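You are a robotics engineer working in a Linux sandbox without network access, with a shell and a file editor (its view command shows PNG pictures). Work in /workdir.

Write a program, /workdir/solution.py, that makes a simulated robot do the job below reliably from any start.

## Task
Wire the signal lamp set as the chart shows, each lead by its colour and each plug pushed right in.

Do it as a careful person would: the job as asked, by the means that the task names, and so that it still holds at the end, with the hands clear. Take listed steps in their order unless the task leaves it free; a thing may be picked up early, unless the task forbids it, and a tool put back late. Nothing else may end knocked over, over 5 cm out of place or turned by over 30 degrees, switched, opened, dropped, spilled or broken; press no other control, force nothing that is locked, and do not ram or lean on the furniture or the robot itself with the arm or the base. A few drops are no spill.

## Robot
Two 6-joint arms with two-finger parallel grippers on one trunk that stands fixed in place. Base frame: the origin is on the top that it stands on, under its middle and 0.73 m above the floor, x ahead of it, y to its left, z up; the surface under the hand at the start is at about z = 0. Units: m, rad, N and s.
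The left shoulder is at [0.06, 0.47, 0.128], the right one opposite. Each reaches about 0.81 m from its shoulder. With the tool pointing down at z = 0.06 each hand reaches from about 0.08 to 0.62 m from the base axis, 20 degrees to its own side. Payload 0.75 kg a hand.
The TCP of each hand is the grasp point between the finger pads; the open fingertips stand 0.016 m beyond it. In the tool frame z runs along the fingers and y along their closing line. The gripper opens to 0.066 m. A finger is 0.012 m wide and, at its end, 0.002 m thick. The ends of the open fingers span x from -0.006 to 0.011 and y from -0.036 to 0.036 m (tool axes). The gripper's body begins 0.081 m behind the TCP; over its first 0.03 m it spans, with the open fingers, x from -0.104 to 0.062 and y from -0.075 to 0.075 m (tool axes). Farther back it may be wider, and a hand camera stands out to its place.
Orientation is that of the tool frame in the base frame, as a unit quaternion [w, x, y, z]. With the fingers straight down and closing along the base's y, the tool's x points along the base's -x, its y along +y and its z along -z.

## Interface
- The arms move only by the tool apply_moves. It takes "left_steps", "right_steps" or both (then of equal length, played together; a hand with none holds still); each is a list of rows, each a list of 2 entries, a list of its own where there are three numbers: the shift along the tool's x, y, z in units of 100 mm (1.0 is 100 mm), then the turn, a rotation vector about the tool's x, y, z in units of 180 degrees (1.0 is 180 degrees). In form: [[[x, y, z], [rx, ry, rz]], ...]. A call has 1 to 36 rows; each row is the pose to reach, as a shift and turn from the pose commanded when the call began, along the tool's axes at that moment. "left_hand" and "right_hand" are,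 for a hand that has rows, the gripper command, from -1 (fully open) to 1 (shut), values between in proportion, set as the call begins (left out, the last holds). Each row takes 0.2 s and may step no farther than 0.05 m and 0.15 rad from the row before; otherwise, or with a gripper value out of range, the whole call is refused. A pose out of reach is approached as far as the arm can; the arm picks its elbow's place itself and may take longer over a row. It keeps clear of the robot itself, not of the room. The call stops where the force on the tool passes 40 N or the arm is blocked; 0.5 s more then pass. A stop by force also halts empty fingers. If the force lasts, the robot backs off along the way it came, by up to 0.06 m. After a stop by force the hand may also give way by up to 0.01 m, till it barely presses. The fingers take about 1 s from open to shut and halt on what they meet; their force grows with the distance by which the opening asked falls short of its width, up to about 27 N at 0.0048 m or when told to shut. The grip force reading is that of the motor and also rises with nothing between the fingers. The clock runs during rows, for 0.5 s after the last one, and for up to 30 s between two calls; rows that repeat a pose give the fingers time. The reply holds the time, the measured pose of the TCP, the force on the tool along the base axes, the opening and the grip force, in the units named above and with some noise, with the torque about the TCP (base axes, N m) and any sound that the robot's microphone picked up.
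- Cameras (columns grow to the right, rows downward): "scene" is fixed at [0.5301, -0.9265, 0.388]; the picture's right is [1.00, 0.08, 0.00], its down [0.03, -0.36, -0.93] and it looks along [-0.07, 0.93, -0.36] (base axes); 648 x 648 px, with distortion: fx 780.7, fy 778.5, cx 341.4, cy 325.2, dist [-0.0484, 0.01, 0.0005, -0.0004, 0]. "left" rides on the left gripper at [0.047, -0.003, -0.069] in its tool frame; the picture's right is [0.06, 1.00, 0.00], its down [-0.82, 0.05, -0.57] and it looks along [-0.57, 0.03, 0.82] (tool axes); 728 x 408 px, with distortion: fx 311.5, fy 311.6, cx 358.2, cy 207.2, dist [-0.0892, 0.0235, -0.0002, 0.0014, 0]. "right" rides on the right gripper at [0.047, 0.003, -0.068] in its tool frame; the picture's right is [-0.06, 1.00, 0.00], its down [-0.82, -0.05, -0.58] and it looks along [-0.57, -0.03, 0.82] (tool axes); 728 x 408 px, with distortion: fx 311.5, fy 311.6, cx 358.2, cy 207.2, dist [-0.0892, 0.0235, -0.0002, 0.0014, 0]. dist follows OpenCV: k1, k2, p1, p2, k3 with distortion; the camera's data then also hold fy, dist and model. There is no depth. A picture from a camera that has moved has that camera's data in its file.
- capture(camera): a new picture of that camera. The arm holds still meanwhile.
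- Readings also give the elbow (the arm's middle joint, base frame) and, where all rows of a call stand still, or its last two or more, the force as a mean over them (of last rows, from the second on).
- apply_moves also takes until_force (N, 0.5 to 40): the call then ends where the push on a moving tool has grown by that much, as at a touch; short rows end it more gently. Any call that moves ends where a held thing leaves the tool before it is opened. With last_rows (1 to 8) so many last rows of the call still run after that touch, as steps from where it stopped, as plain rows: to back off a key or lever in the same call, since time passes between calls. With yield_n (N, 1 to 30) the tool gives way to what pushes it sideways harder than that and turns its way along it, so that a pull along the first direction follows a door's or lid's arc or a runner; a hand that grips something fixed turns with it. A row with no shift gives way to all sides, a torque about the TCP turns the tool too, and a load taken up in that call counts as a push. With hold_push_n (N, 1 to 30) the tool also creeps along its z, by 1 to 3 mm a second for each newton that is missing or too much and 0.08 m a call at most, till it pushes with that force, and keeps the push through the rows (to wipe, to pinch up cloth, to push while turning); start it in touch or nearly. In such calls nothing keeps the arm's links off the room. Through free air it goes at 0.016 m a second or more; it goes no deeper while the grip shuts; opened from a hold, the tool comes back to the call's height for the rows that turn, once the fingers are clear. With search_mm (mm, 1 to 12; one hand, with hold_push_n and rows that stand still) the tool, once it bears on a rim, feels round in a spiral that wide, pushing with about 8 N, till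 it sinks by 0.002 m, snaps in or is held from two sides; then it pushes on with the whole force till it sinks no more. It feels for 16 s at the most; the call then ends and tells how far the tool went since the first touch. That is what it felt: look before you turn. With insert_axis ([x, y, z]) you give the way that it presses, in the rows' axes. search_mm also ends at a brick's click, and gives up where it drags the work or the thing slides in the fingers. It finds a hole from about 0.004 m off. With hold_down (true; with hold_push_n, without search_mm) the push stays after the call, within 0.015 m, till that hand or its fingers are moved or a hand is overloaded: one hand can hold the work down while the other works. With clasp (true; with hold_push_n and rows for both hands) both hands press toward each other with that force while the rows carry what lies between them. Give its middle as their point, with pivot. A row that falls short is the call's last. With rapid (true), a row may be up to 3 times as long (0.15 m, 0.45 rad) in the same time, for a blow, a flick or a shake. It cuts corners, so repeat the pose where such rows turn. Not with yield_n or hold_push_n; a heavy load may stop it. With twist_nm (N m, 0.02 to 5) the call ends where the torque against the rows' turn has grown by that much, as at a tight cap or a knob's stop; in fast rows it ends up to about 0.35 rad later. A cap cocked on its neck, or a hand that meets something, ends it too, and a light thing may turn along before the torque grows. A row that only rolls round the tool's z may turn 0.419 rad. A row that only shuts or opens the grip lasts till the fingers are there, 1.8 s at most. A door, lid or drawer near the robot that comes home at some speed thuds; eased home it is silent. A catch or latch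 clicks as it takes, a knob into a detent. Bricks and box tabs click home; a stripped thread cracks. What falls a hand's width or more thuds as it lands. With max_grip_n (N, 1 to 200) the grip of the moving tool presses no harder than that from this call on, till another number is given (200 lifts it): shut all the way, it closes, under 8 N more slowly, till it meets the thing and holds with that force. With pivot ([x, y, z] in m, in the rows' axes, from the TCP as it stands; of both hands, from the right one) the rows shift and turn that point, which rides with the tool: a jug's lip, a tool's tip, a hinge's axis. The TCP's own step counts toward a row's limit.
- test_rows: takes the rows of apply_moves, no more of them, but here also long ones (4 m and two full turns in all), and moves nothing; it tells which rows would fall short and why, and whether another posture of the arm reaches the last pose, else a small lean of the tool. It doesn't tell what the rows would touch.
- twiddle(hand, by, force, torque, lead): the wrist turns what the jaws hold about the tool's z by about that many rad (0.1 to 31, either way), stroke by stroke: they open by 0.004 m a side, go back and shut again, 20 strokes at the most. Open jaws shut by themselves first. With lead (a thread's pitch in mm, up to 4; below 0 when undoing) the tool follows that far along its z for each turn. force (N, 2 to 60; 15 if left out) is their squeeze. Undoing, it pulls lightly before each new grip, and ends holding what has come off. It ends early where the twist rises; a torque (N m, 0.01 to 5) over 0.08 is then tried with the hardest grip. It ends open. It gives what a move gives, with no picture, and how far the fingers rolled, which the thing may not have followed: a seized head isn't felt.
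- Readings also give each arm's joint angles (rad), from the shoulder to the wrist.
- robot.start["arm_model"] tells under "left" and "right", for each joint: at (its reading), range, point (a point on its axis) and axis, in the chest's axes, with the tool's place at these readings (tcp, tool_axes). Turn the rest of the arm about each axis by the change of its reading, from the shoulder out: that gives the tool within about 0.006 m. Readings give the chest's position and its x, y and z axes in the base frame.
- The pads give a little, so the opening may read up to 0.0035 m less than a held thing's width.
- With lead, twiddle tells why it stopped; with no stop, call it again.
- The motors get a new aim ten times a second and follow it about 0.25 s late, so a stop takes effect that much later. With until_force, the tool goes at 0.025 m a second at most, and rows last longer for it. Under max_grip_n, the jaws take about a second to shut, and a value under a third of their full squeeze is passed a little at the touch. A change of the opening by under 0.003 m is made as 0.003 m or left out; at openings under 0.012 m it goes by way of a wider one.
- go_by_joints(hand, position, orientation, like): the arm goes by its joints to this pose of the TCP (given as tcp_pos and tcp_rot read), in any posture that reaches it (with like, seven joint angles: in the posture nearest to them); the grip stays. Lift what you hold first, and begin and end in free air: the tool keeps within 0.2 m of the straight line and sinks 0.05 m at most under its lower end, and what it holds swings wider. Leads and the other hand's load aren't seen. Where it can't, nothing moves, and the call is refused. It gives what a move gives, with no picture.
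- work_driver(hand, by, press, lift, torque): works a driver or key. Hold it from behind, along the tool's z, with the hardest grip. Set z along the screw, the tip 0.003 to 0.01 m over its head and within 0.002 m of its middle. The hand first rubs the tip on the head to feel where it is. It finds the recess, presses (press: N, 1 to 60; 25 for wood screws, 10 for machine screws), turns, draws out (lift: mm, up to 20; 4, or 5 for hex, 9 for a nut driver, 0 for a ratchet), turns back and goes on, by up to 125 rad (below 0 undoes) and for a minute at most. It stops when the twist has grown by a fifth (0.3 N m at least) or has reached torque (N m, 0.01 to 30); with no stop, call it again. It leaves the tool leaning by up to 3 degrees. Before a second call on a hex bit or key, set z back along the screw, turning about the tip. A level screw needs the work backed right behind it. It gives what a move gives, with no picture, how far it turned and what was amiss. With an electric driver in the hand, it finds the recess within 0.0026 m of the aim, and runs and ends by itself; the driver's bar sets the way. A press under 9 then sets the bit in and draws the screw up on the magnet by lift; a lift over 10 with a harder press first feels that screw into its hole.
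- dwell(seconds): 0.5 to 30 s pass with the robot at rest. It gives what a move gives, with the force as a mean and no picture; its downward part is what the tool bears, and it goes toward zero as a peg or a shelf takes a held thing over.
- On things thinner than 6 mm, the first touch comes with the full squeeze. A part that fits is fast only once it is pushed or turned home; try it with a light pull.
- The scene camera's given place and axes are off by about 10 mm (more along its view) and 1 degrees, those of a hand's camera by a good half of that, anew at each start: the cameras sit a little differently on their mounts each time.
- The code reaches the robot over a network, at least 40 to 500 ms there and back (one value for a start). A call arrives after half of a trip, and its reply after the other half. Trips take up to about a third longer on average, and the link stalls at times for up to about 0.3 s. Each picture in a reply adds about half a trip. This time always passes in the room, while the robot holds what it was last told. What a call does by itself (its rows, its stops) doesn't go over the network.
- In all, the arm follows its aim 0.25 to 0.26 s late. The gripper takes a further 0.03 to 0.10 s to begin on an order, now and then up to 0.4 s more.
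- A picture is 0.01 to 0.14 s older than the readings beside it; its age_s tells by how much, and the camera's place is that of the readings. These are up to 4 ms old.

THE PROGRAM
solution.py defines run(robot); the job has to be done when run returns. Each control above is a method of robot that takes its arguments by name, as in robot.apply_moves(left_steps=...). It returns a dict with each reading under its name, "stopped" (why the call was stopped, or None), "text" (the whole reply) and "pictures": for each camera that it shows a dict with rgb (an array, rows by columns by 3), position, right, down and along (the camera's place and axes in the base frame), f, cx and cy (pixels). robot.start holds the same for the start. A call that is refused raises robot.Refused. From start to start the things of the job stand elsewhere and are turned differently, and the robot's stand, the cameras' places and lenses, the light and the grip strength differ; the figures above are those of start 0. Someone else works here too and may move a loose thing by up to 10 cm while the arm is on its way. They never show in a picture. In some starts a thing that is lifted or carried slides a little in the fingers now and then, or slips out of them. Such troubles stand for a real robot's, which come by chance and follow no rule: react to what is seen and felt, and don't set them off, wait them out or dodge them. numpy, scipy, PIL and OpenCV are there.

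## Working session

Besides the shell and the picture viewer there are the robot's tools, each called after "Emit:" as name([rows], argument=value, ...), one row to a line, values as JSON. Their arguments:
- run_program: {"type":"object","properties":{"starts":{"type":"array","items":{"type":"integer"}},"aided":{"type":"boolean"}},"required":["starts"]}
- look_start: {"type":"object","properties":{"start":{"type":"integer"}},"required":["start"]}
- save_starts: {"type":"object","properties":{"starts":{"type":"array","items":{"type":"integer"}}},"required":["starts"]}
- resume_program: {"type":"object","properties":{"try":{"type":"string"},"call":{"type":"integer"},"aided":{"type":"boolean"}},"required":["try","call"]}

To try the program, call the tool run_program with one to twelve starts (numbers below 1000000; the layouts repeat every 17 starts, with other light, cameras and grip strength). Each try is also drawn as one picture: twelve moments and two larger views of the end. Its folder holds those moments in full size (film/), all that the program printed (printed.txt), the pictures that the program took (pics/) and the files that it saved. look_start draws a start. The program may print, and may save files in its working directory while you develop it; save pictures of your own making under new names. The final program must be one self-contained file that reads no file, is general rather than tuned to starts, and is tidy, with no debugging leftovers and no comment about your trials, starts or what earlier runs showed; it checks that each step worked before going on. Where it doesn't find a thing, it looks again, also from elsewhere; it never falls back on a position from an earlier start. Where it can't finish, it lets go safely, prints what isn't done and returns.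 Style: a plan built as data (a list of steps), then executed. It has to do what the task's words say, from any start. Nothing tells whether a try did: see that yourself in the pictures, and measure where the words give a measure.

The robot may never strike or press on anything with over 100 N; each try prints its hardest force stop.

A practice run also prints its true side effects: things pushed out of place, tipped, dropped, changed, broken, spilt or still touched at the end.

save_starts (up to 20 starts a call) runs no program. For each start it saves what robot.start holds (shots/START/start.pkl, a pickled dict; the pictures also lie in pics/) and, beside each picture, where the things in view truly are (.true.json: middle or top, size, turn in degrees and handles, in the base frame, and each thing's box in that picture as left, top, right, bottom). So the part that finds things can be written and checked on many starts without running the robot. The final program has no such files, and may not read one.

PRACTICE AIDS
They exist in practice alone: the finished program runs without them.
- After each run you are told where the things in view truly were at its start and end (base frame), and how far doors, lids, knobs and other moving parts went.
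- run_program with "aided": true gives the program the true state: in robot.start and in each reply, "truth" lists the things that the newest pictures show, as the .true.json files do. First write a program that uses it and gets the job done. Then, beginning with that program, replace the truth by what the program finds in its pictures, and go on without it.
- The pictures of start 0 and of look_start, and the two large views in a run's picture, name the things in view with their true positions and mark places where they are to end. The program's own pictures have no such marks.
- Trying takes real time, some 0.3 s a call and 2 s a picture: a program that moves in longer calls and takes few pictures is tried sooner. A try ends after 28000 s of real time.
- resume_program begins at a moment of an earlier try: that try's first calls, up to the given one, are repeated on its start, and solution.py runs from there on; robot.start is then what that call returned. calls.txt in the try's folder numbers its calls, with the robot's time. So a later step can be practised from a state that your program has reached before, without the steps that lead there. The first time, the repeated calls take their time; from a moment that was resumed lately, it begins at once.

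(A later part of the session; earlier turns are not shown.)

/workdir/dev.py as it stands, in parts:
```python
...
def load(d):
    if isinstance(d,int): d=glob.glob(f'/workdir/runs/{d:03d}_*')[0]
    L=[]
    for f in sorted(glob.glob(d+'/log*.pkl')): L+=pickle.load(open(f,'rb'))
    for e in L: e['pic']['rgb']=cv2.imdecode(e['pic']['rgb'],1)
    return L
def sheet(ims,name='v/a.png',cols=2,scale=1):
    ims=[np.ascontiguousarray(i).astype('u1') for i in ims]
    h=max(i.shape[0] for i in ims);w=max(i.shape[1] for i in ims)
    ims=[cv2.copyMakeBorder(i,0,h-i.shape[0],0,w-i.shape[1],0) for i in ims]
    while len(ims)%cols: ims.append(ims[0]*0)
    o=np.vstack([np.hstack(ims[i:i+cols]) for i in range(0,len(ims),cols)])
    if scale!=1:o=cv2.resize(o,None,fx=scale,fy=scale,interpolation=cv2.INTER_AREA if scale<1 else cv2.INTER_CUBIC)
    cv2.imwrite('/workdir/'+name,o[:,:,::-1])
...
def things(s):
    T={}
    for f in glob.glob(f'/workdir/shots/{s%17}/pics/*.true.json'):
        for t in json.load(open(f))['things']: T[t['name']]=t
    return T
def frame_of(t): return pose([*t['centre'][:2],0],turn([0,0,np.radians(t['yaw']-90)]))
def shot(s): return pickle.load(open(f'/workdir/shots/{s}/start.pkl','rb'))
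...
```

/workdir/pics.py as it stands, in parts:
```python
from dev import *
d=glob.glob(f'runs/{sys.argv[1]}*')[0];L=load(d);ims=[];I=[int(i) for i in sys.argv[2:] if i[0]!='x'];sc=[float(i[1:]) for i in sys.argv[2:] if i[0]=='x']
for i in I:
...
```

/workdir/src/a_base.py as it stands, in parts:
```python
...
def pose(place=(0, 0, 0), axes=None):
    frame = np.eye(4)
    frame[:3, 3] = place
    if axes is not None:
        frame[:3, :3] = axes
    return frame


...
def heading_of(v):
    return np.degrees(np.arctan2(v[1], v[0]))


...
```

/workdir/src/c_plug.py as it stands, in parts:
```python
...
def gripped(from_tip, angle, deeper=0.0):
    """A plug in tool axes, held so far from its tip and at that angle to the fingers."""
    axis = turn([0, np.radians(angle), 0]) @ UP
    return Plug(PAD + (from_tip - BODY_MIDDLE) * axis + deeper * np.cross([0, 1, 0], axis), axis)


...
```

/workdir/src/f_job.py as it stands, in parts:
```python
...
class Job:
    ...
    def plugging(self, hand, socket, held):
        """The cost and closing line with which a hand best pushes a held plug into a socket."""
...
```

```bash
cd /workdir; cat > notes.py <<'E'
# notes.py RUN [from to] : compact view of a run's notes
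import sys,glob,re
d=glob.glob(f'runs/{sys.argv[1]}*')[0];a,b=(map(int,sys.argv[2:4]) if sys.argv[3:] else (0,9999));n=0;o=''
for l in open(d+'/notes.txt'):
    l=l.rstrip();m=re.match(r'(== )?(\d+) ',l)
    if m:n=int(m[2])
    if not a<=n<=b:continue
    l=re.sub(r'\[\s+','[',l);l=re.sub(r'\s+\]',']',l);l=re.sub(r',? +',' ',l);l=re.sub(r'(\w+/)+(\w+/\w+)',r'\2',l)
    if re.match(r'\d+ [lr] ',l):
        if re.search(r'travel',l) and len(l.split())<=13:continue
        l=re.sub(r'-?0\.\d{3,4}\b',lambda m:'%.0f'%(1e3*float(m[0])),l)
    if l.startswith(' face'):l=l.split(' set ')[0]
    if l.startswith(' held'):l=' held'+l.split('->')[1]
    o+=(' |' if l[0]==' ' else '\n')+l[:170]
print(o)
E
python notes.py 017
```

```text
46 PIC 0 left __init__/__init__
47 PIC 1 right __init__/__init__
== 47 pick red 3
== 47 make_upright red 3
== 47 plug_in red 3
48 r plug_in/travel 14 [449 -53 125] F [0.9 0.3 1.8] w 11 31
49 r plug_in/enter 4 [449 -61 108] F [5.8 5.8 -0.9] w 11 31
50 PIC 2 right enter/check_grip | held 37.5@22 d-1.9 s1.00 | face 59/9 [0.8 0. 3.] | grip True err [-0.8 -0.5 1.7] tilt 6/5 z0.084 tip [57.1 -29.1 57.4]
51 r plug_in/enter 3 [446 -60 101] F [-4.3 -5.4 -1.0] w 11 31
52 PIC 3 right enter/check_grip | held 37.7@22 d-2.1 s1.00 | face 42/5 [-0.4 0.3 0.1] | grip True err [-0.7 0. 0.4] tilt 0/1 z0.078 tip [53.2 -33.8 49.9]
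53 r enter/shift 7 [443 -52 94] F [-3.2 -3.9 -0.2] w 11 31 | off [-0.4 -0.3 -0.1] lead [1. -1. -1.] want [0.68 -1.4 -1.07] got [0.82 -1.67 -1.65 -0.41 0.79 0.54]
54 r enter/shift 7 [445 -48 92] F [-3.9 -5.1 -0.1] w 11 31 | off [1.3 2.6 1.4] lead [0.4 -0.6 0.3] want [0.11 -0.72 -0.5] got [0.2 -0.86 -0.91 -0.02 -0.18 0.04]
55 r plug_in/enter 30 [447 -46 89] F [0.4 0.5 8.7] w 11 31 | off [3.6 4.3 7.7] lead [0.6 -0.8 -0.1] want [-0.09 -0.86 0.27] got [-0.14 -0.81 -0.88 0.27 0.19 -0.73]
56 PIC 4 right enter/check_grip | held 38.6@30 d-4.4 s0.88 | face 34/8 [-0.1 -0.6 0.3] | grip True err [0.6 0.7 -0.4] tilt 9/4 z0.065 tip [51.7 -22.4 36.4]
57 r plug_in/enter 7 [443 -63 114] F [5.1 6.1 -0.7] w 11 31
58 PIC 5 right enter/check_grip | held 37.7@26 d-2.3 s1.00 | face 62/10 [0.2 0.2 0.6] | grip True err [-0. 0.1 0.2] tilt 4/4 z0.091 tip [51.9 -32. 62.8]
59 r plug_in/enter 3 [443 -59 102] F [-4.3 -5.3 -0.7] w 11 31
60 PIC 6 right enter/check_grip | held 37.6@25 d-2.1 s0.95 | face 49/7 [-0.2 -0. -0.4] | grip True err [-0.2 0.1 0.5] tilt 0/0 z0.079 tip [50.3 -31.8 51.]
61 r enter/shift 7 [444 -54 94] F [-4.4 -5.1 -0.9] w 11 32 | off [-0.3 -0.7 -0.4] lead [1. -1. -1.] want [0.32 -1.56 -1.11] got [0.28 -1.46 -0.88 0.01 -0.12 0.09]
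62 r enter/shift 7 [443 -52 90] F [-4.3 -4.7 -0.1] w 11 31 | off [-0.6 -0.3 -0.1] lead [1. -1. -1.] want [0.15 -0.72 -0.53] got [0.21 -0.63 -0.39 -0.11 -0.01 -0.01]
63 r plug_in/enter 30 [445 -50 85] F [0.5 1.1 4.6] w 11 30 | off [1. 1.2 3.2] lead [0.8 -1. -1.] want [-0.02 -1.17 -0.43] got [0.12 -1.1 -0.87 -0.44 0.22 0.32]
64 PIC 7 right enter/check_grip | held 37.4@28 d-1.6 s0.86 | face 31/6 [0.1 0. -0.1] | grip True err [-0.1 0. 1.] tilt 4/4 z0.061 tip [49.7 -25.4 33.6]
65 r plug_in/press 20 [444 -50 83] F [-1.4 -2.5 6.2] w 11 31
66 r plug_in/press 20 [443 -52 77] F [-1.5 -0.8 9.9] w 11 31
67 r plug_in/press 20 [442 -53 75] F [0.3 -1.0 17.3] w 11 31
68 r plug_in/press 20 [442 -52 70] F [1.8 0.8 15.6] w 11 32 heard: snap
69 r plug_in/press 2 [442 -52 71] F [-1.4 -1.1 -4.2] w 11 31
70 r plug_in/grip 1 [443 -52 71] F [0.5 -1.3 0.2] w 24 0
71 r plug_in 3 [427 -67 125] F [4.7 5.5 -0.6] w 24 0
72 PIC 8 right plug_in
== 72 pick red 6
73 PIC 9 scene seek/scene | plug red [0.119 -0.263 0.014] h-78 s0.63 err [-0.9 1.2 -1.8] tilt 90/85 z0.016
74 r seek/travel 15 [460 -292 214] F [-5.9 -3.1 -3.4] w 66 0
75 PIC 10 right pick/seek | face 36/4 [-0.9 -0.1 0.2] | plug red [0.121 -0.264 0.016] h-79 s0.99 err [1.2 0. -0.3] tilt 90/85 z0.016
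76 r pick/travel 27 [490 -276 82] F [1.3 1.0 2.3] w 32 0
77 PIC 11 right pick | plug red [0.121 -0.264 0.016] h-78 s0.97 err [1. 0.7 0.3] tilt 90/85 z0.016
78 r pick 4 [486 -278 41] F [1.5 1.1 1.5] w 32 0
79 PIC 12 right pick | plug red [0.119 -0.261 0.016] h-79 s0.69 err [-0.5 3.2 -0.1] tilt 90/85 z0.016
80 r pick 1 [483 -276 32] F [0.9 0.6 2.6] w 32 0
81 r pick 4 [483 -275 19] F [-4.7 -2.6 10.3] w 32 0
82 r pick/press 2 [482 -276 19] F [2.4 1.6 3.9] w 32 1
83 r pick/grip 1 [482 -275 19] F [2.7 2.5 4.3] w 11 31
84 r pick 3 [479 -276 84] F [0.3 -0.2 -2.6] w 11 31
85 PIC 13 right pick/check_grip | held 41.7@58 d2.9 s0.86 | grip False err [-0.2 -0.4 0.1] tilt 89/86 z0.081 tip [122.5 -296.3 80.7]
== 85 make_upright red 6
86 r swing/travel 26 [521 -249 88] F [1.3 -0.3 1.6] w 11 31
87 r make_upright/swing 4 [519 -247 61] F [0.9 0.0 2.4] w 11 31
88 r swing/bear_down 8 [520 -246 59] F [-1.0 0.1 5.3] w 11 14
89 r swing/bear_down 6 [520 -243 60] F [-0.2 1.0 7.0] w 11 14
90 r swing/bear_down 6 [520 -241 62] F [-0.9 -0.5 7.3] w 11 14
91 r swing/bear_down 6 [519 -239 62] F [-2.9 0.8 6.8] w 11 14
92 r swing/grip 1 [519 -239 62] F [-0.8 -0.1 8.7] w 11 31
93 r make_upright/swing 3 [515 -239 100] F [-0.8 -0.4 -3.6] w 11 31
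94 PIC 14 right swing/check_grip | held 39.3@39 d2.8 s0.96 | face 63/5 [1.1 0.3 0.2] | grip True err [0.2 -0.8 0.9] tilt 1/1 z0.074 tip [133.5 -199. 46.4]
== 94 plug_in red 6
95 r plug_in/travel 19 [465 96 130] F [2.1 1.5 2.4] w 11 31
96 r plug_in/enter 4 [466 84 95] F [8.7 9.8 0.8] w 11 31
97 PIC 15 right enter/check_grip | held 39.4@39 d2.8 s0.83 | face 35/6 [-1.3 0.4 -0.6] | grip True err [0.3 -0.9 0.6] tilt 2/1 z0.069 tip [52.3 111.6 41.1]
98 r plug_in/enter 3 [467 91 110] F [7.9 8.7 -0.2] w 11 31
99 PIC 16 right enter/check_grip | held 39.4@39 d2.8 s0.92 | face 32/4 [-0.2 -0.3 -1.1] | grip True err [-0.2 -1.1 1.1] tilt 1/2 z0.084 tip [54.8 120.8 56.6]
100 r enter/shift 7 [462 91 96] F [0.6 0.3 1.3] w 11 31 | off [-2.2 -2.9 0.2] lead [1. 0.4 -1.] want [0.32 -1.05 0.11] got [0.46 -0.52 0.8 -0.63 0.34 0.19]
101 r enter/shift 7 [462 95 91] F [-7.1 -9.1 -0.7] w 11 32 | off [-1.9 -0. -0.6] lead [0.4 -1. -0.6] want [0.12 -1.41 -1.74] got [0.13 -1.36 -1.6 0.33 0.21 -0.2]
102 r plug_in/enter 30 [466 97 91] F [6.3 6.8 5.5] w 11 31 | off [2.5 3.2 8.4] lead [0.9 -1. -1.] want [-0.12 -1.13 -0.72] got [-0.13 -0.59 -0.69 0.28 -0.91 0.03]
103 PIC 17 right enter/check_grip | held 39.4@40 d3.0 s0.98 | face 35/10 [0.5 -0.1 0.7] | grip True err [0.5 -0.1 0.3] tilt 0/0 z0.066 tip [51.6 126. 37.8]
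104 r plug_in/enter 6 [463 85 109] F [9.1 11.0 1.3] w 11 31
105 PIC 18 right enter/check_grip | held 39.3@39 d3.1 s0.91 | face 34/10 [0.3 0.1 0.6] | grip True err [-0.2 -0.4 0.6] tilt 1/1 z0.083 tip [49. 112.1 55.1]
106 r plug_in/enter 2 [466 89 108] F [-7.1 -9.6 -0.9] w 11 31
107 PIC 19 right enter/check_grip | held 39.4@39 d3.0 s0.96 | face 34/7 [-0.4 -0.1 -0.8] | grip True err [0.3 -1. 0.6] tilt 1/0 z0.082 tip [53.5 118.4 54.1]
108 r enter/shift 7 [465 93 97] F [-6.7 -9.6 -1.2] w 11 31 | off [0.9 0.4 0.8] lead [1. -1. -1.] want [0.34 -1.35 -0.71] got [0.26 -1.3 -0.62 0.21 -0.34 0.14]
109 r enter/shift 7 [464 96 94] F [-2.8 -3.7 1.0] w 11 31 | off [-0.1 1.2 1.8] lead [1. -1. -1.] want [0.14 -0.58 -0.3] got [0.27 -0.55 -0.52 -0.19 -0.04 -0.06]
110 r plug_in/enter 30 [464 95 86] F [-3.5 -4.4 2.4] w 11 30 | off [0.1 -0. 2.6] lead [0.5 -1. -0.5] want [-0.07 -0.96 -0.11] got [-0.1 -0.95 -0.58 -0.05 0.45 0.27]
111 PIC 20 right enter/check_grip | held 39.1@39 d3.6 s0.88 | face 29/7 [-0.2 -0.8 1.1] | grip True err [-0.3 -0.7 0.5] tilt 1/2 z0.06 tip [49.9 123. 32.]
112 r plug_in/press 20 [464 95 79] F [3.6 3.7 6.2] w 11 31
113 r plug_in/press 20 [464 96 77] F [1.3 0.1 13.4] w 11 31
114 r plug_in/press 20 [464 96 74] F [1.6 1.4 19.2] w 11 31 heard: snap
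115 r plug_in/press 3 [463 96 74] F [-6.0 -6.9 -2.2] w 11 31
116 r plug_in/grip 1 [464 97 76] F [0.0 -0.1 0.3] w 24 0
117 r plug_in 3 [450 62 118] F [1.0 2.1 -0.7] w 24 0
118 PIC 21 right plug_in
== 118 pick black 2
119 PIC 22 scene seek/scene | plug black [0.327 -0.112 0.016] h78 s0.62 err [171.8 -366.5 1.] tilt 90/90 z0.015 | plug black [0.115 0.237 0.016] h-6 s0.90 err [-0.4 0.3 0.9] tilt 90/90 z0.015 | plug black [0.117 0.293 0.016] h-6 s0.89 err [1. -0.5 1.] tilt 90/90 z0.015
120 r park/travel 25 [421 -414 219] F [5.5 0.3 1.4] w 24 0
121 l seek/travel 12 [501 205 204] F [-7.7 5.9 -3.7] w 66 0
122 PIC 23 left pick/seek | plug black [0.117 0.295 0.016] h-6 s0.94 err [1.5 2.1 0.8] tilt 90/90 z0.015 | plug black [0.117 0.239 0.016] h-6 s0.93 err [1.3 2. 1.] tilt 90/90 z0.015
123 l pick/travel 30 [530 207 190] F [6.4 -3.9 1.5] w 32 0
124 l pick/travel 11 [531 208 84] F [1.3 -0.4 2.1] w 32 0
125 PIC 24 left pick | plug black [0.116 0.237 0.016] h-7 s0.90 err [0.7 0.1 0.6] tilt 90/90 z0.015
126 l pick 4 [528 208 43] F [0.1 0.1 1.3] w 32 0
127 PIC 25 left pick | plug black [0.118 0.293 0.018] h-4 s0.64 err [2. -0.4 2.9] tilt 91/90 z0.015
128 l pick 1 [526 205 33] F [1.2 0.1 1.7] w 32 0
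129 l pick 3 [527 204 28] F [-7.4 3.0 13.3] w 32 1
130 l pick/press 2 [527 204 28] F [-1.5 -0.4 2.7] w 32 0
131 l pick/grip 1 [526 204 27] F [-1.8 0.1 2.1] w 11 31
132 l pick 3 [524 206 87] F [-0.4 0.1 -2.9] w 11 31
133 PIC 26 left pick/check_grip | held 37.8@52 d0.2 s0.92 | grip False err [-0.2 0.5 3.2] tilt 82/89 z0.074 tip [142.8 236. 73.1]
== 133 make_upright black 2
134 l swing/travel 30 [587 168 156] F [-5.5 3.1 -0.6] w 11 31
135 l swing/travel 4 [588 167 78] F [1.0 -0.8 2.2] w 11 31
136 l make_upright/swing 4 [584 168 52] F [0.2 1.1 2.5] w 11 31
137 l swing/bear_down 8 [585 167 52] F [-1.9 1.3 6.4] w 11 13
138 l swing/bear_down 6 [585 165 53] F [-1.7 0.0 5.0] w 11 13
139 l swing/bear_down 6 [586 164 54] F [-3.0 0.9 6.2] w 11 13
140 l swing/bear_down 6 [586 163 54] F [-2.4 1.0 6.0] w 11 13
141 l swing/grip 1 [586 163 54] F [-3.3 1.4 7.2] w 11 31
142 l make_upright/swing 3 [581 166 83] F [-0.6 0.6 -3.0] w 11 31
143 PIC 27 left swing/check_grip | held 37.1@51 d-0.9 s1.00 | grip False err [0.1 1.4 3.] tilt 16/16 z0.065 tip [159.5 206.9 40.5]
== 143 plug_in black 2
144 l plug_in/travel 17 [438 -89 119] F [1.5 -1.7 1.8] w 11 31
145 l plug_in/enter 5 [441 -79 96] F [6.8 -7.2 -0.6] w 11 31
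146 PIC 28 left enter/check_grip | held 37.6@48 d-1.1 s0.71 | face 45/7 [0.7 -1.7 1.3] | grip True err [0.2 1.7 1.4] tilt 2/1 z0.082 tip [48.2 -64.9 54.9]
147 l plug_in/enter 2 [441 -84 92] F [-6.5 8.9 -0.9] w 11 31
148 PIC 29 left enter/check_grip | held 37.3@47 d-1.0 s0.71 | face 34/4 [-1. -0.9 0.2] | grip True err [-0.2 2.1 1.9] tilt 1/3 z0.077 tip [47.7 -67.7 50.4]
149 l enter/shift 7 [443 -88 87] F [-8.0 8.0 -0.4] w 11 31 | off [0.6 -0.7 1.6] lead [-0.7 -1. -1.] want [-0.11 -1.67 -1.73] got [-0.17 -1.82 -2.38 0.43 0.21 -0.74]
150 l enter/shift 7 [443 -91 84] F [-6.4 7.3 1.3] w 11 30 | off [1. -1.9 3.] lead [-0.8 -0.7 0.5] want [-0.11 -0.68 -0.35] got [-0.1 -0.88 -1.06 -0.21 0.13 0.05]
151 l plug_in/enter 30 [444 -92 77] F [-8.3 9.6 -0.6] w 11 30 | off [1.4 -2. 4.5] lead [-1. -0.7 0.6] want [0.05 -0.9 0.19] got [-0.07 -1.33 -1.56 0.82 0.78 -0.55]
152 PIC 30 left enter/check_grip | held 37.0@51 d-2.2 s0.27 | face 26/0 [0.7 0.6 0.5] | grip True err [0.4 0.9 0.6] tilt 1/7 z0.062 tip [51. -75.3 34.1]
153 l plug_in/press 20 [443 -92 75] F [-1.3 3.5 10.4] w 11 31
154 l plug_in/press 20 [444 -93 75] F [-2.5 3.9 15.1] w 11 31
155 l plug_in/press 20 [444 -93 75] F [-2.8 5.1 19.6] w 11 31
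156 l plug_in/press 20 [443 -93 74] F [-7.3 8.8 21.0] w 11 31
157 l plug_in/press 20 [443 -90 59] F [-7.7 7.5 20.4] w 11 31 heard: snap
158 l plug_in/press 3 [443 -90 59] F [-4.0 5.6 -0.6] w 11 31
159 l plug_in/grip 1 [446 -92 62] F [6.1 -6.2 0.8] w 24 0
160 l plug_in 3 [448 -51 98] F [8.0 -9.3 -1.8] w 24 0
161 PIC 31 left plug_in
== 161 pick black 1
162 PIC 32 scene seek/scene | plug black [0.327 -0.112 0.016] h77 s0.70 err [271.7 -65.1 -33.] tilt 90/1 z0.049 | plug black [0.111 0.181 0.016] h69 s0.64 err [-0. -0.1 -1.] tilt 90/81 z0.017
163 l park/travel 25 [416 424 219] F [5.2 -0.9 1.4] w 24 0
164 r seek/travel 15 [601 -169 178] F [9.0 6.2 1.6] w 66 0
165 PIC 33 right pick/seek
166 r park/travel 15 [423 -414 220] F [4.5 1.3 0.7] w 66 0
167 l seek/travel 13 [496 170 207] F [-8.5 6.0 -4.2] w 66 0
168 PIC 34 left pick/seek | face 152/9 [1. 1.7 -1.6] | plug black [0.112 0.183 0.016] h77 s0.77 err [0.9 1.5 -0.9] tilt 90/81 z0.017 | plug black [0.342 -0.203 0.016] h91 s0.56 err [276.5 -157. -32.8] tilt 90/1 z0.049 | plug black [-0.022 0.052 0.042] h72 s0.57 err [-58. 134.2 -7.2] tilt 90/1 z0.049
169 l park/travel 13 [420 426 220] F [5.3 -1.7 2.3] w 66 0
170 r pick/travel 27 [716 -276 90] F [-11.6 -1.5 -0.5] w 32 0
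171 PIC 35 right pick
!! the black plug is not where it was seen
```

```bash
cd /workdir
cat > t_reach.py <<'E'
from dev import *
class R:
    def __init__(s,n):s.start=shot(n)
    def capture(s,camera):return s.start
def mk(n):
    j=Job(R(n));T=things(n);j.bench.set=frame_of(T['signal lamp set']);j.bench.chart=frame_of(T['wiring chart'])@pose([.0965,0,0]);return j
W='blue black black red yellow blue red yellow'.split()
if __name__=='__main__':
  for n in range(17):
    j=mk(n);o=[]
    for s in (3,6,2,1,7,4,0,5):
        h=j.hands[W[s] in('red','blue')];r=[]
        for a in range(22,63,4):
            c,l=j.plugging(h,s,gripped(.038,a))
            if c<25:r.append(a)
        o.append('%d:%s'%(s,'%d-%d'%(r[0],r[-1]) if r else '-----'));j.bench.filled[s]=W[s]
    print(n,j.bench.set[:2,3].round(2),round(heading_of(j.bench.set[:3,0])),*o)
E
python t_reach.py; python t_held.py 017:black:26,27,28,29,30
```

```text
0 [ 0.4  -0.05] -9 3:22-54 6:30-58 2:38-58 1:----- 7:22-62 4:22-42 0:22-62 5:22-46
1 [ 0.4  -0.02] -6 3:22-54 6:34-58 2:34-58 1:46-50 7:22-62 4:22-42 0:22-62 5:22-46
2 [0.4  0.11] 6 3:30-54 6:----- 2:22-58 1:----- 7:22-62 4:22-42 0:22-62 5:-----
3 [0.44 0.04] 8 3:22-54 6:----- 2:30-58 1:----- 7:22-62 4:22-42 0:22-62 5:50-50
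4 [0.42 0.02] 0 3:22-54 6:50-58 2:26-58 1:38-50 7:22-62 4:22-42 0:22-62 5:38-50
5 [ 0.46 -0.03] 9 3:22-54 6:----- 2:46-58 1:----- 7:22-62 4:22-42 0:22-62 5:42-50
6 [ 0.43 -0.06] -4 3:22-54 6:30-58 2:46-50 1:----- 7:22-62 4:26-42 0:22-62 5:22-50
7 [0.42 0.05] 10 3:22-54 6:----- 2:22-58 1:34-50 7:22-62 4:22-42 0:22-62 5:42-50
8 [ 0.42 -0.01] -12 3:22-54 6:42-58 2:46-58 1:----- 7:22-62 4:22-42 0:22-62 5:26-46
9 [0.43 0.02] 0 3:22-54 6:----- 2:30-58 1:42-50 7:22-62 4:22-42 0:22-62 5:42-50
10 [ 0.45 -0.05] 0 3:22-54 6:38-58 2:50-50 1:----- 7:22-62 4:26-42 0:22-62 5:26-50
11 [0.45 0.04] -7 3:22-54 6:----- 2:26-58 1:38-50 7:22-62 4:22-42 0:22-62 5:50-50
12 [ 0.42 -0.03] -8 3:22-54 6:38-58 2:----- 1:----- 7:22-62 4:30-42 0:22-62 5:26-46
13 [0.44 0.02] 5 3:22-54 6:54-58 2:30-58 1:46-50 7:22-62 4:22-42 0:22-62 5:46-50
14 [ 0.43 -0.02] -3 3:22-54 6:42-58 2:38-58 1:----- 7:22-62 4:22-42 0:22-62 5:26-50
15 [ 0.42 -0.06] -1 3:22-54 6:26-58 2:46-58 1:----- 7:22-62 4:22-42 0:22-62 5:22-50
16 [ 0.4  -0.02] 4 3:22-54 6:34-58 2:30-58 1:46-50 7:22-62 4:22-42 0:22-62 5:22-50
017 26 39.0@59 -> 37.8@52.0 d0.2 s0.90 roll0 t0.3 
017 27 35.8@38 -> 37.1@50.9 d-0.9 s1.00 roll-1 t0.2 
017 28 37.1@51 -> 37.5@50.5 d-1.8 s0.69 roll-6 t0.2 tip [ 47.8 -65.   54.3] tilt 0.7/1 err [0.1 0.4 0.8]
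017 29 37.6@48 -> 37.5@43.6 d-0.5 s0.71 roll2 t0.2 tip [ 47.8 -70.2  50.2] tilt 4.9/3 err [0.  1.4 1.6]
017 30 37.3@47 -> 37.1@51.1 d2.9 s0.29 roll-3 t0.2 tip [ 50.4 -67.9  34.6] tilt 3.9/7 err [1.1 6.5 1.1]
```

View /workdir/v/a.png

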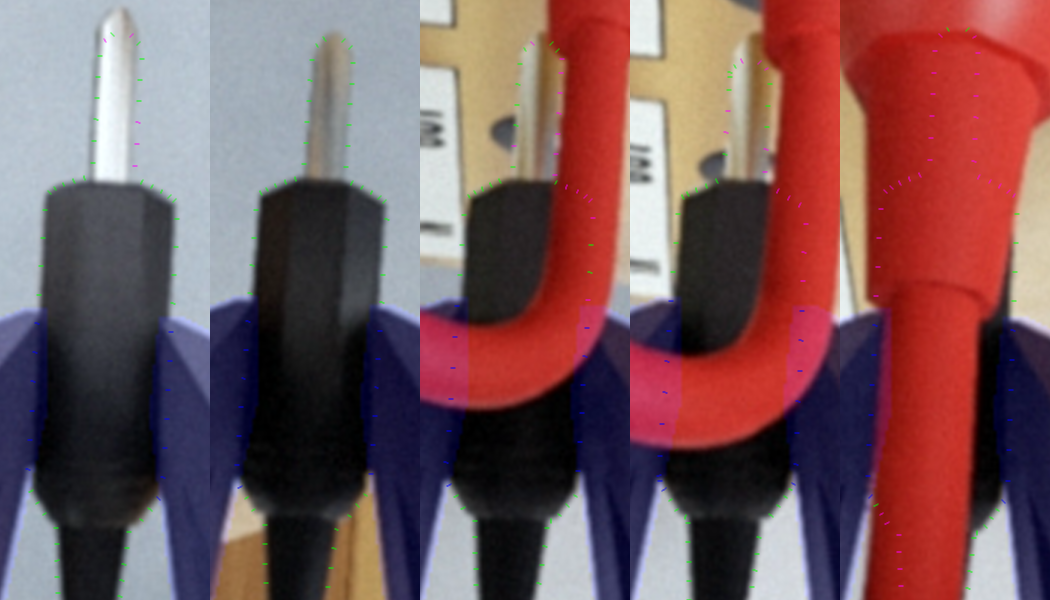

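```bash
cd /workdir && ls runs/017_start1/film; python - <<'E'
from dev import *
L=load(17)
a=[cv2.resize(L[i]['pic']['rgb'][180:420,100:528],(728,408),interpolation=cv2.INTER_CUBIC) for i in(22,32)]
sheet(a+[L[i]['pic']['rgb'] for i in(34,31)],scale=1)
E
```

```text
00_108s.png
01_122s.png
02_141s.png
03_172s.png
04_191s.png
05_214s.png
06_247s.png
07_282s.png
08_308s.png
09_376s.png
10_403s.png
11_438s.png
```

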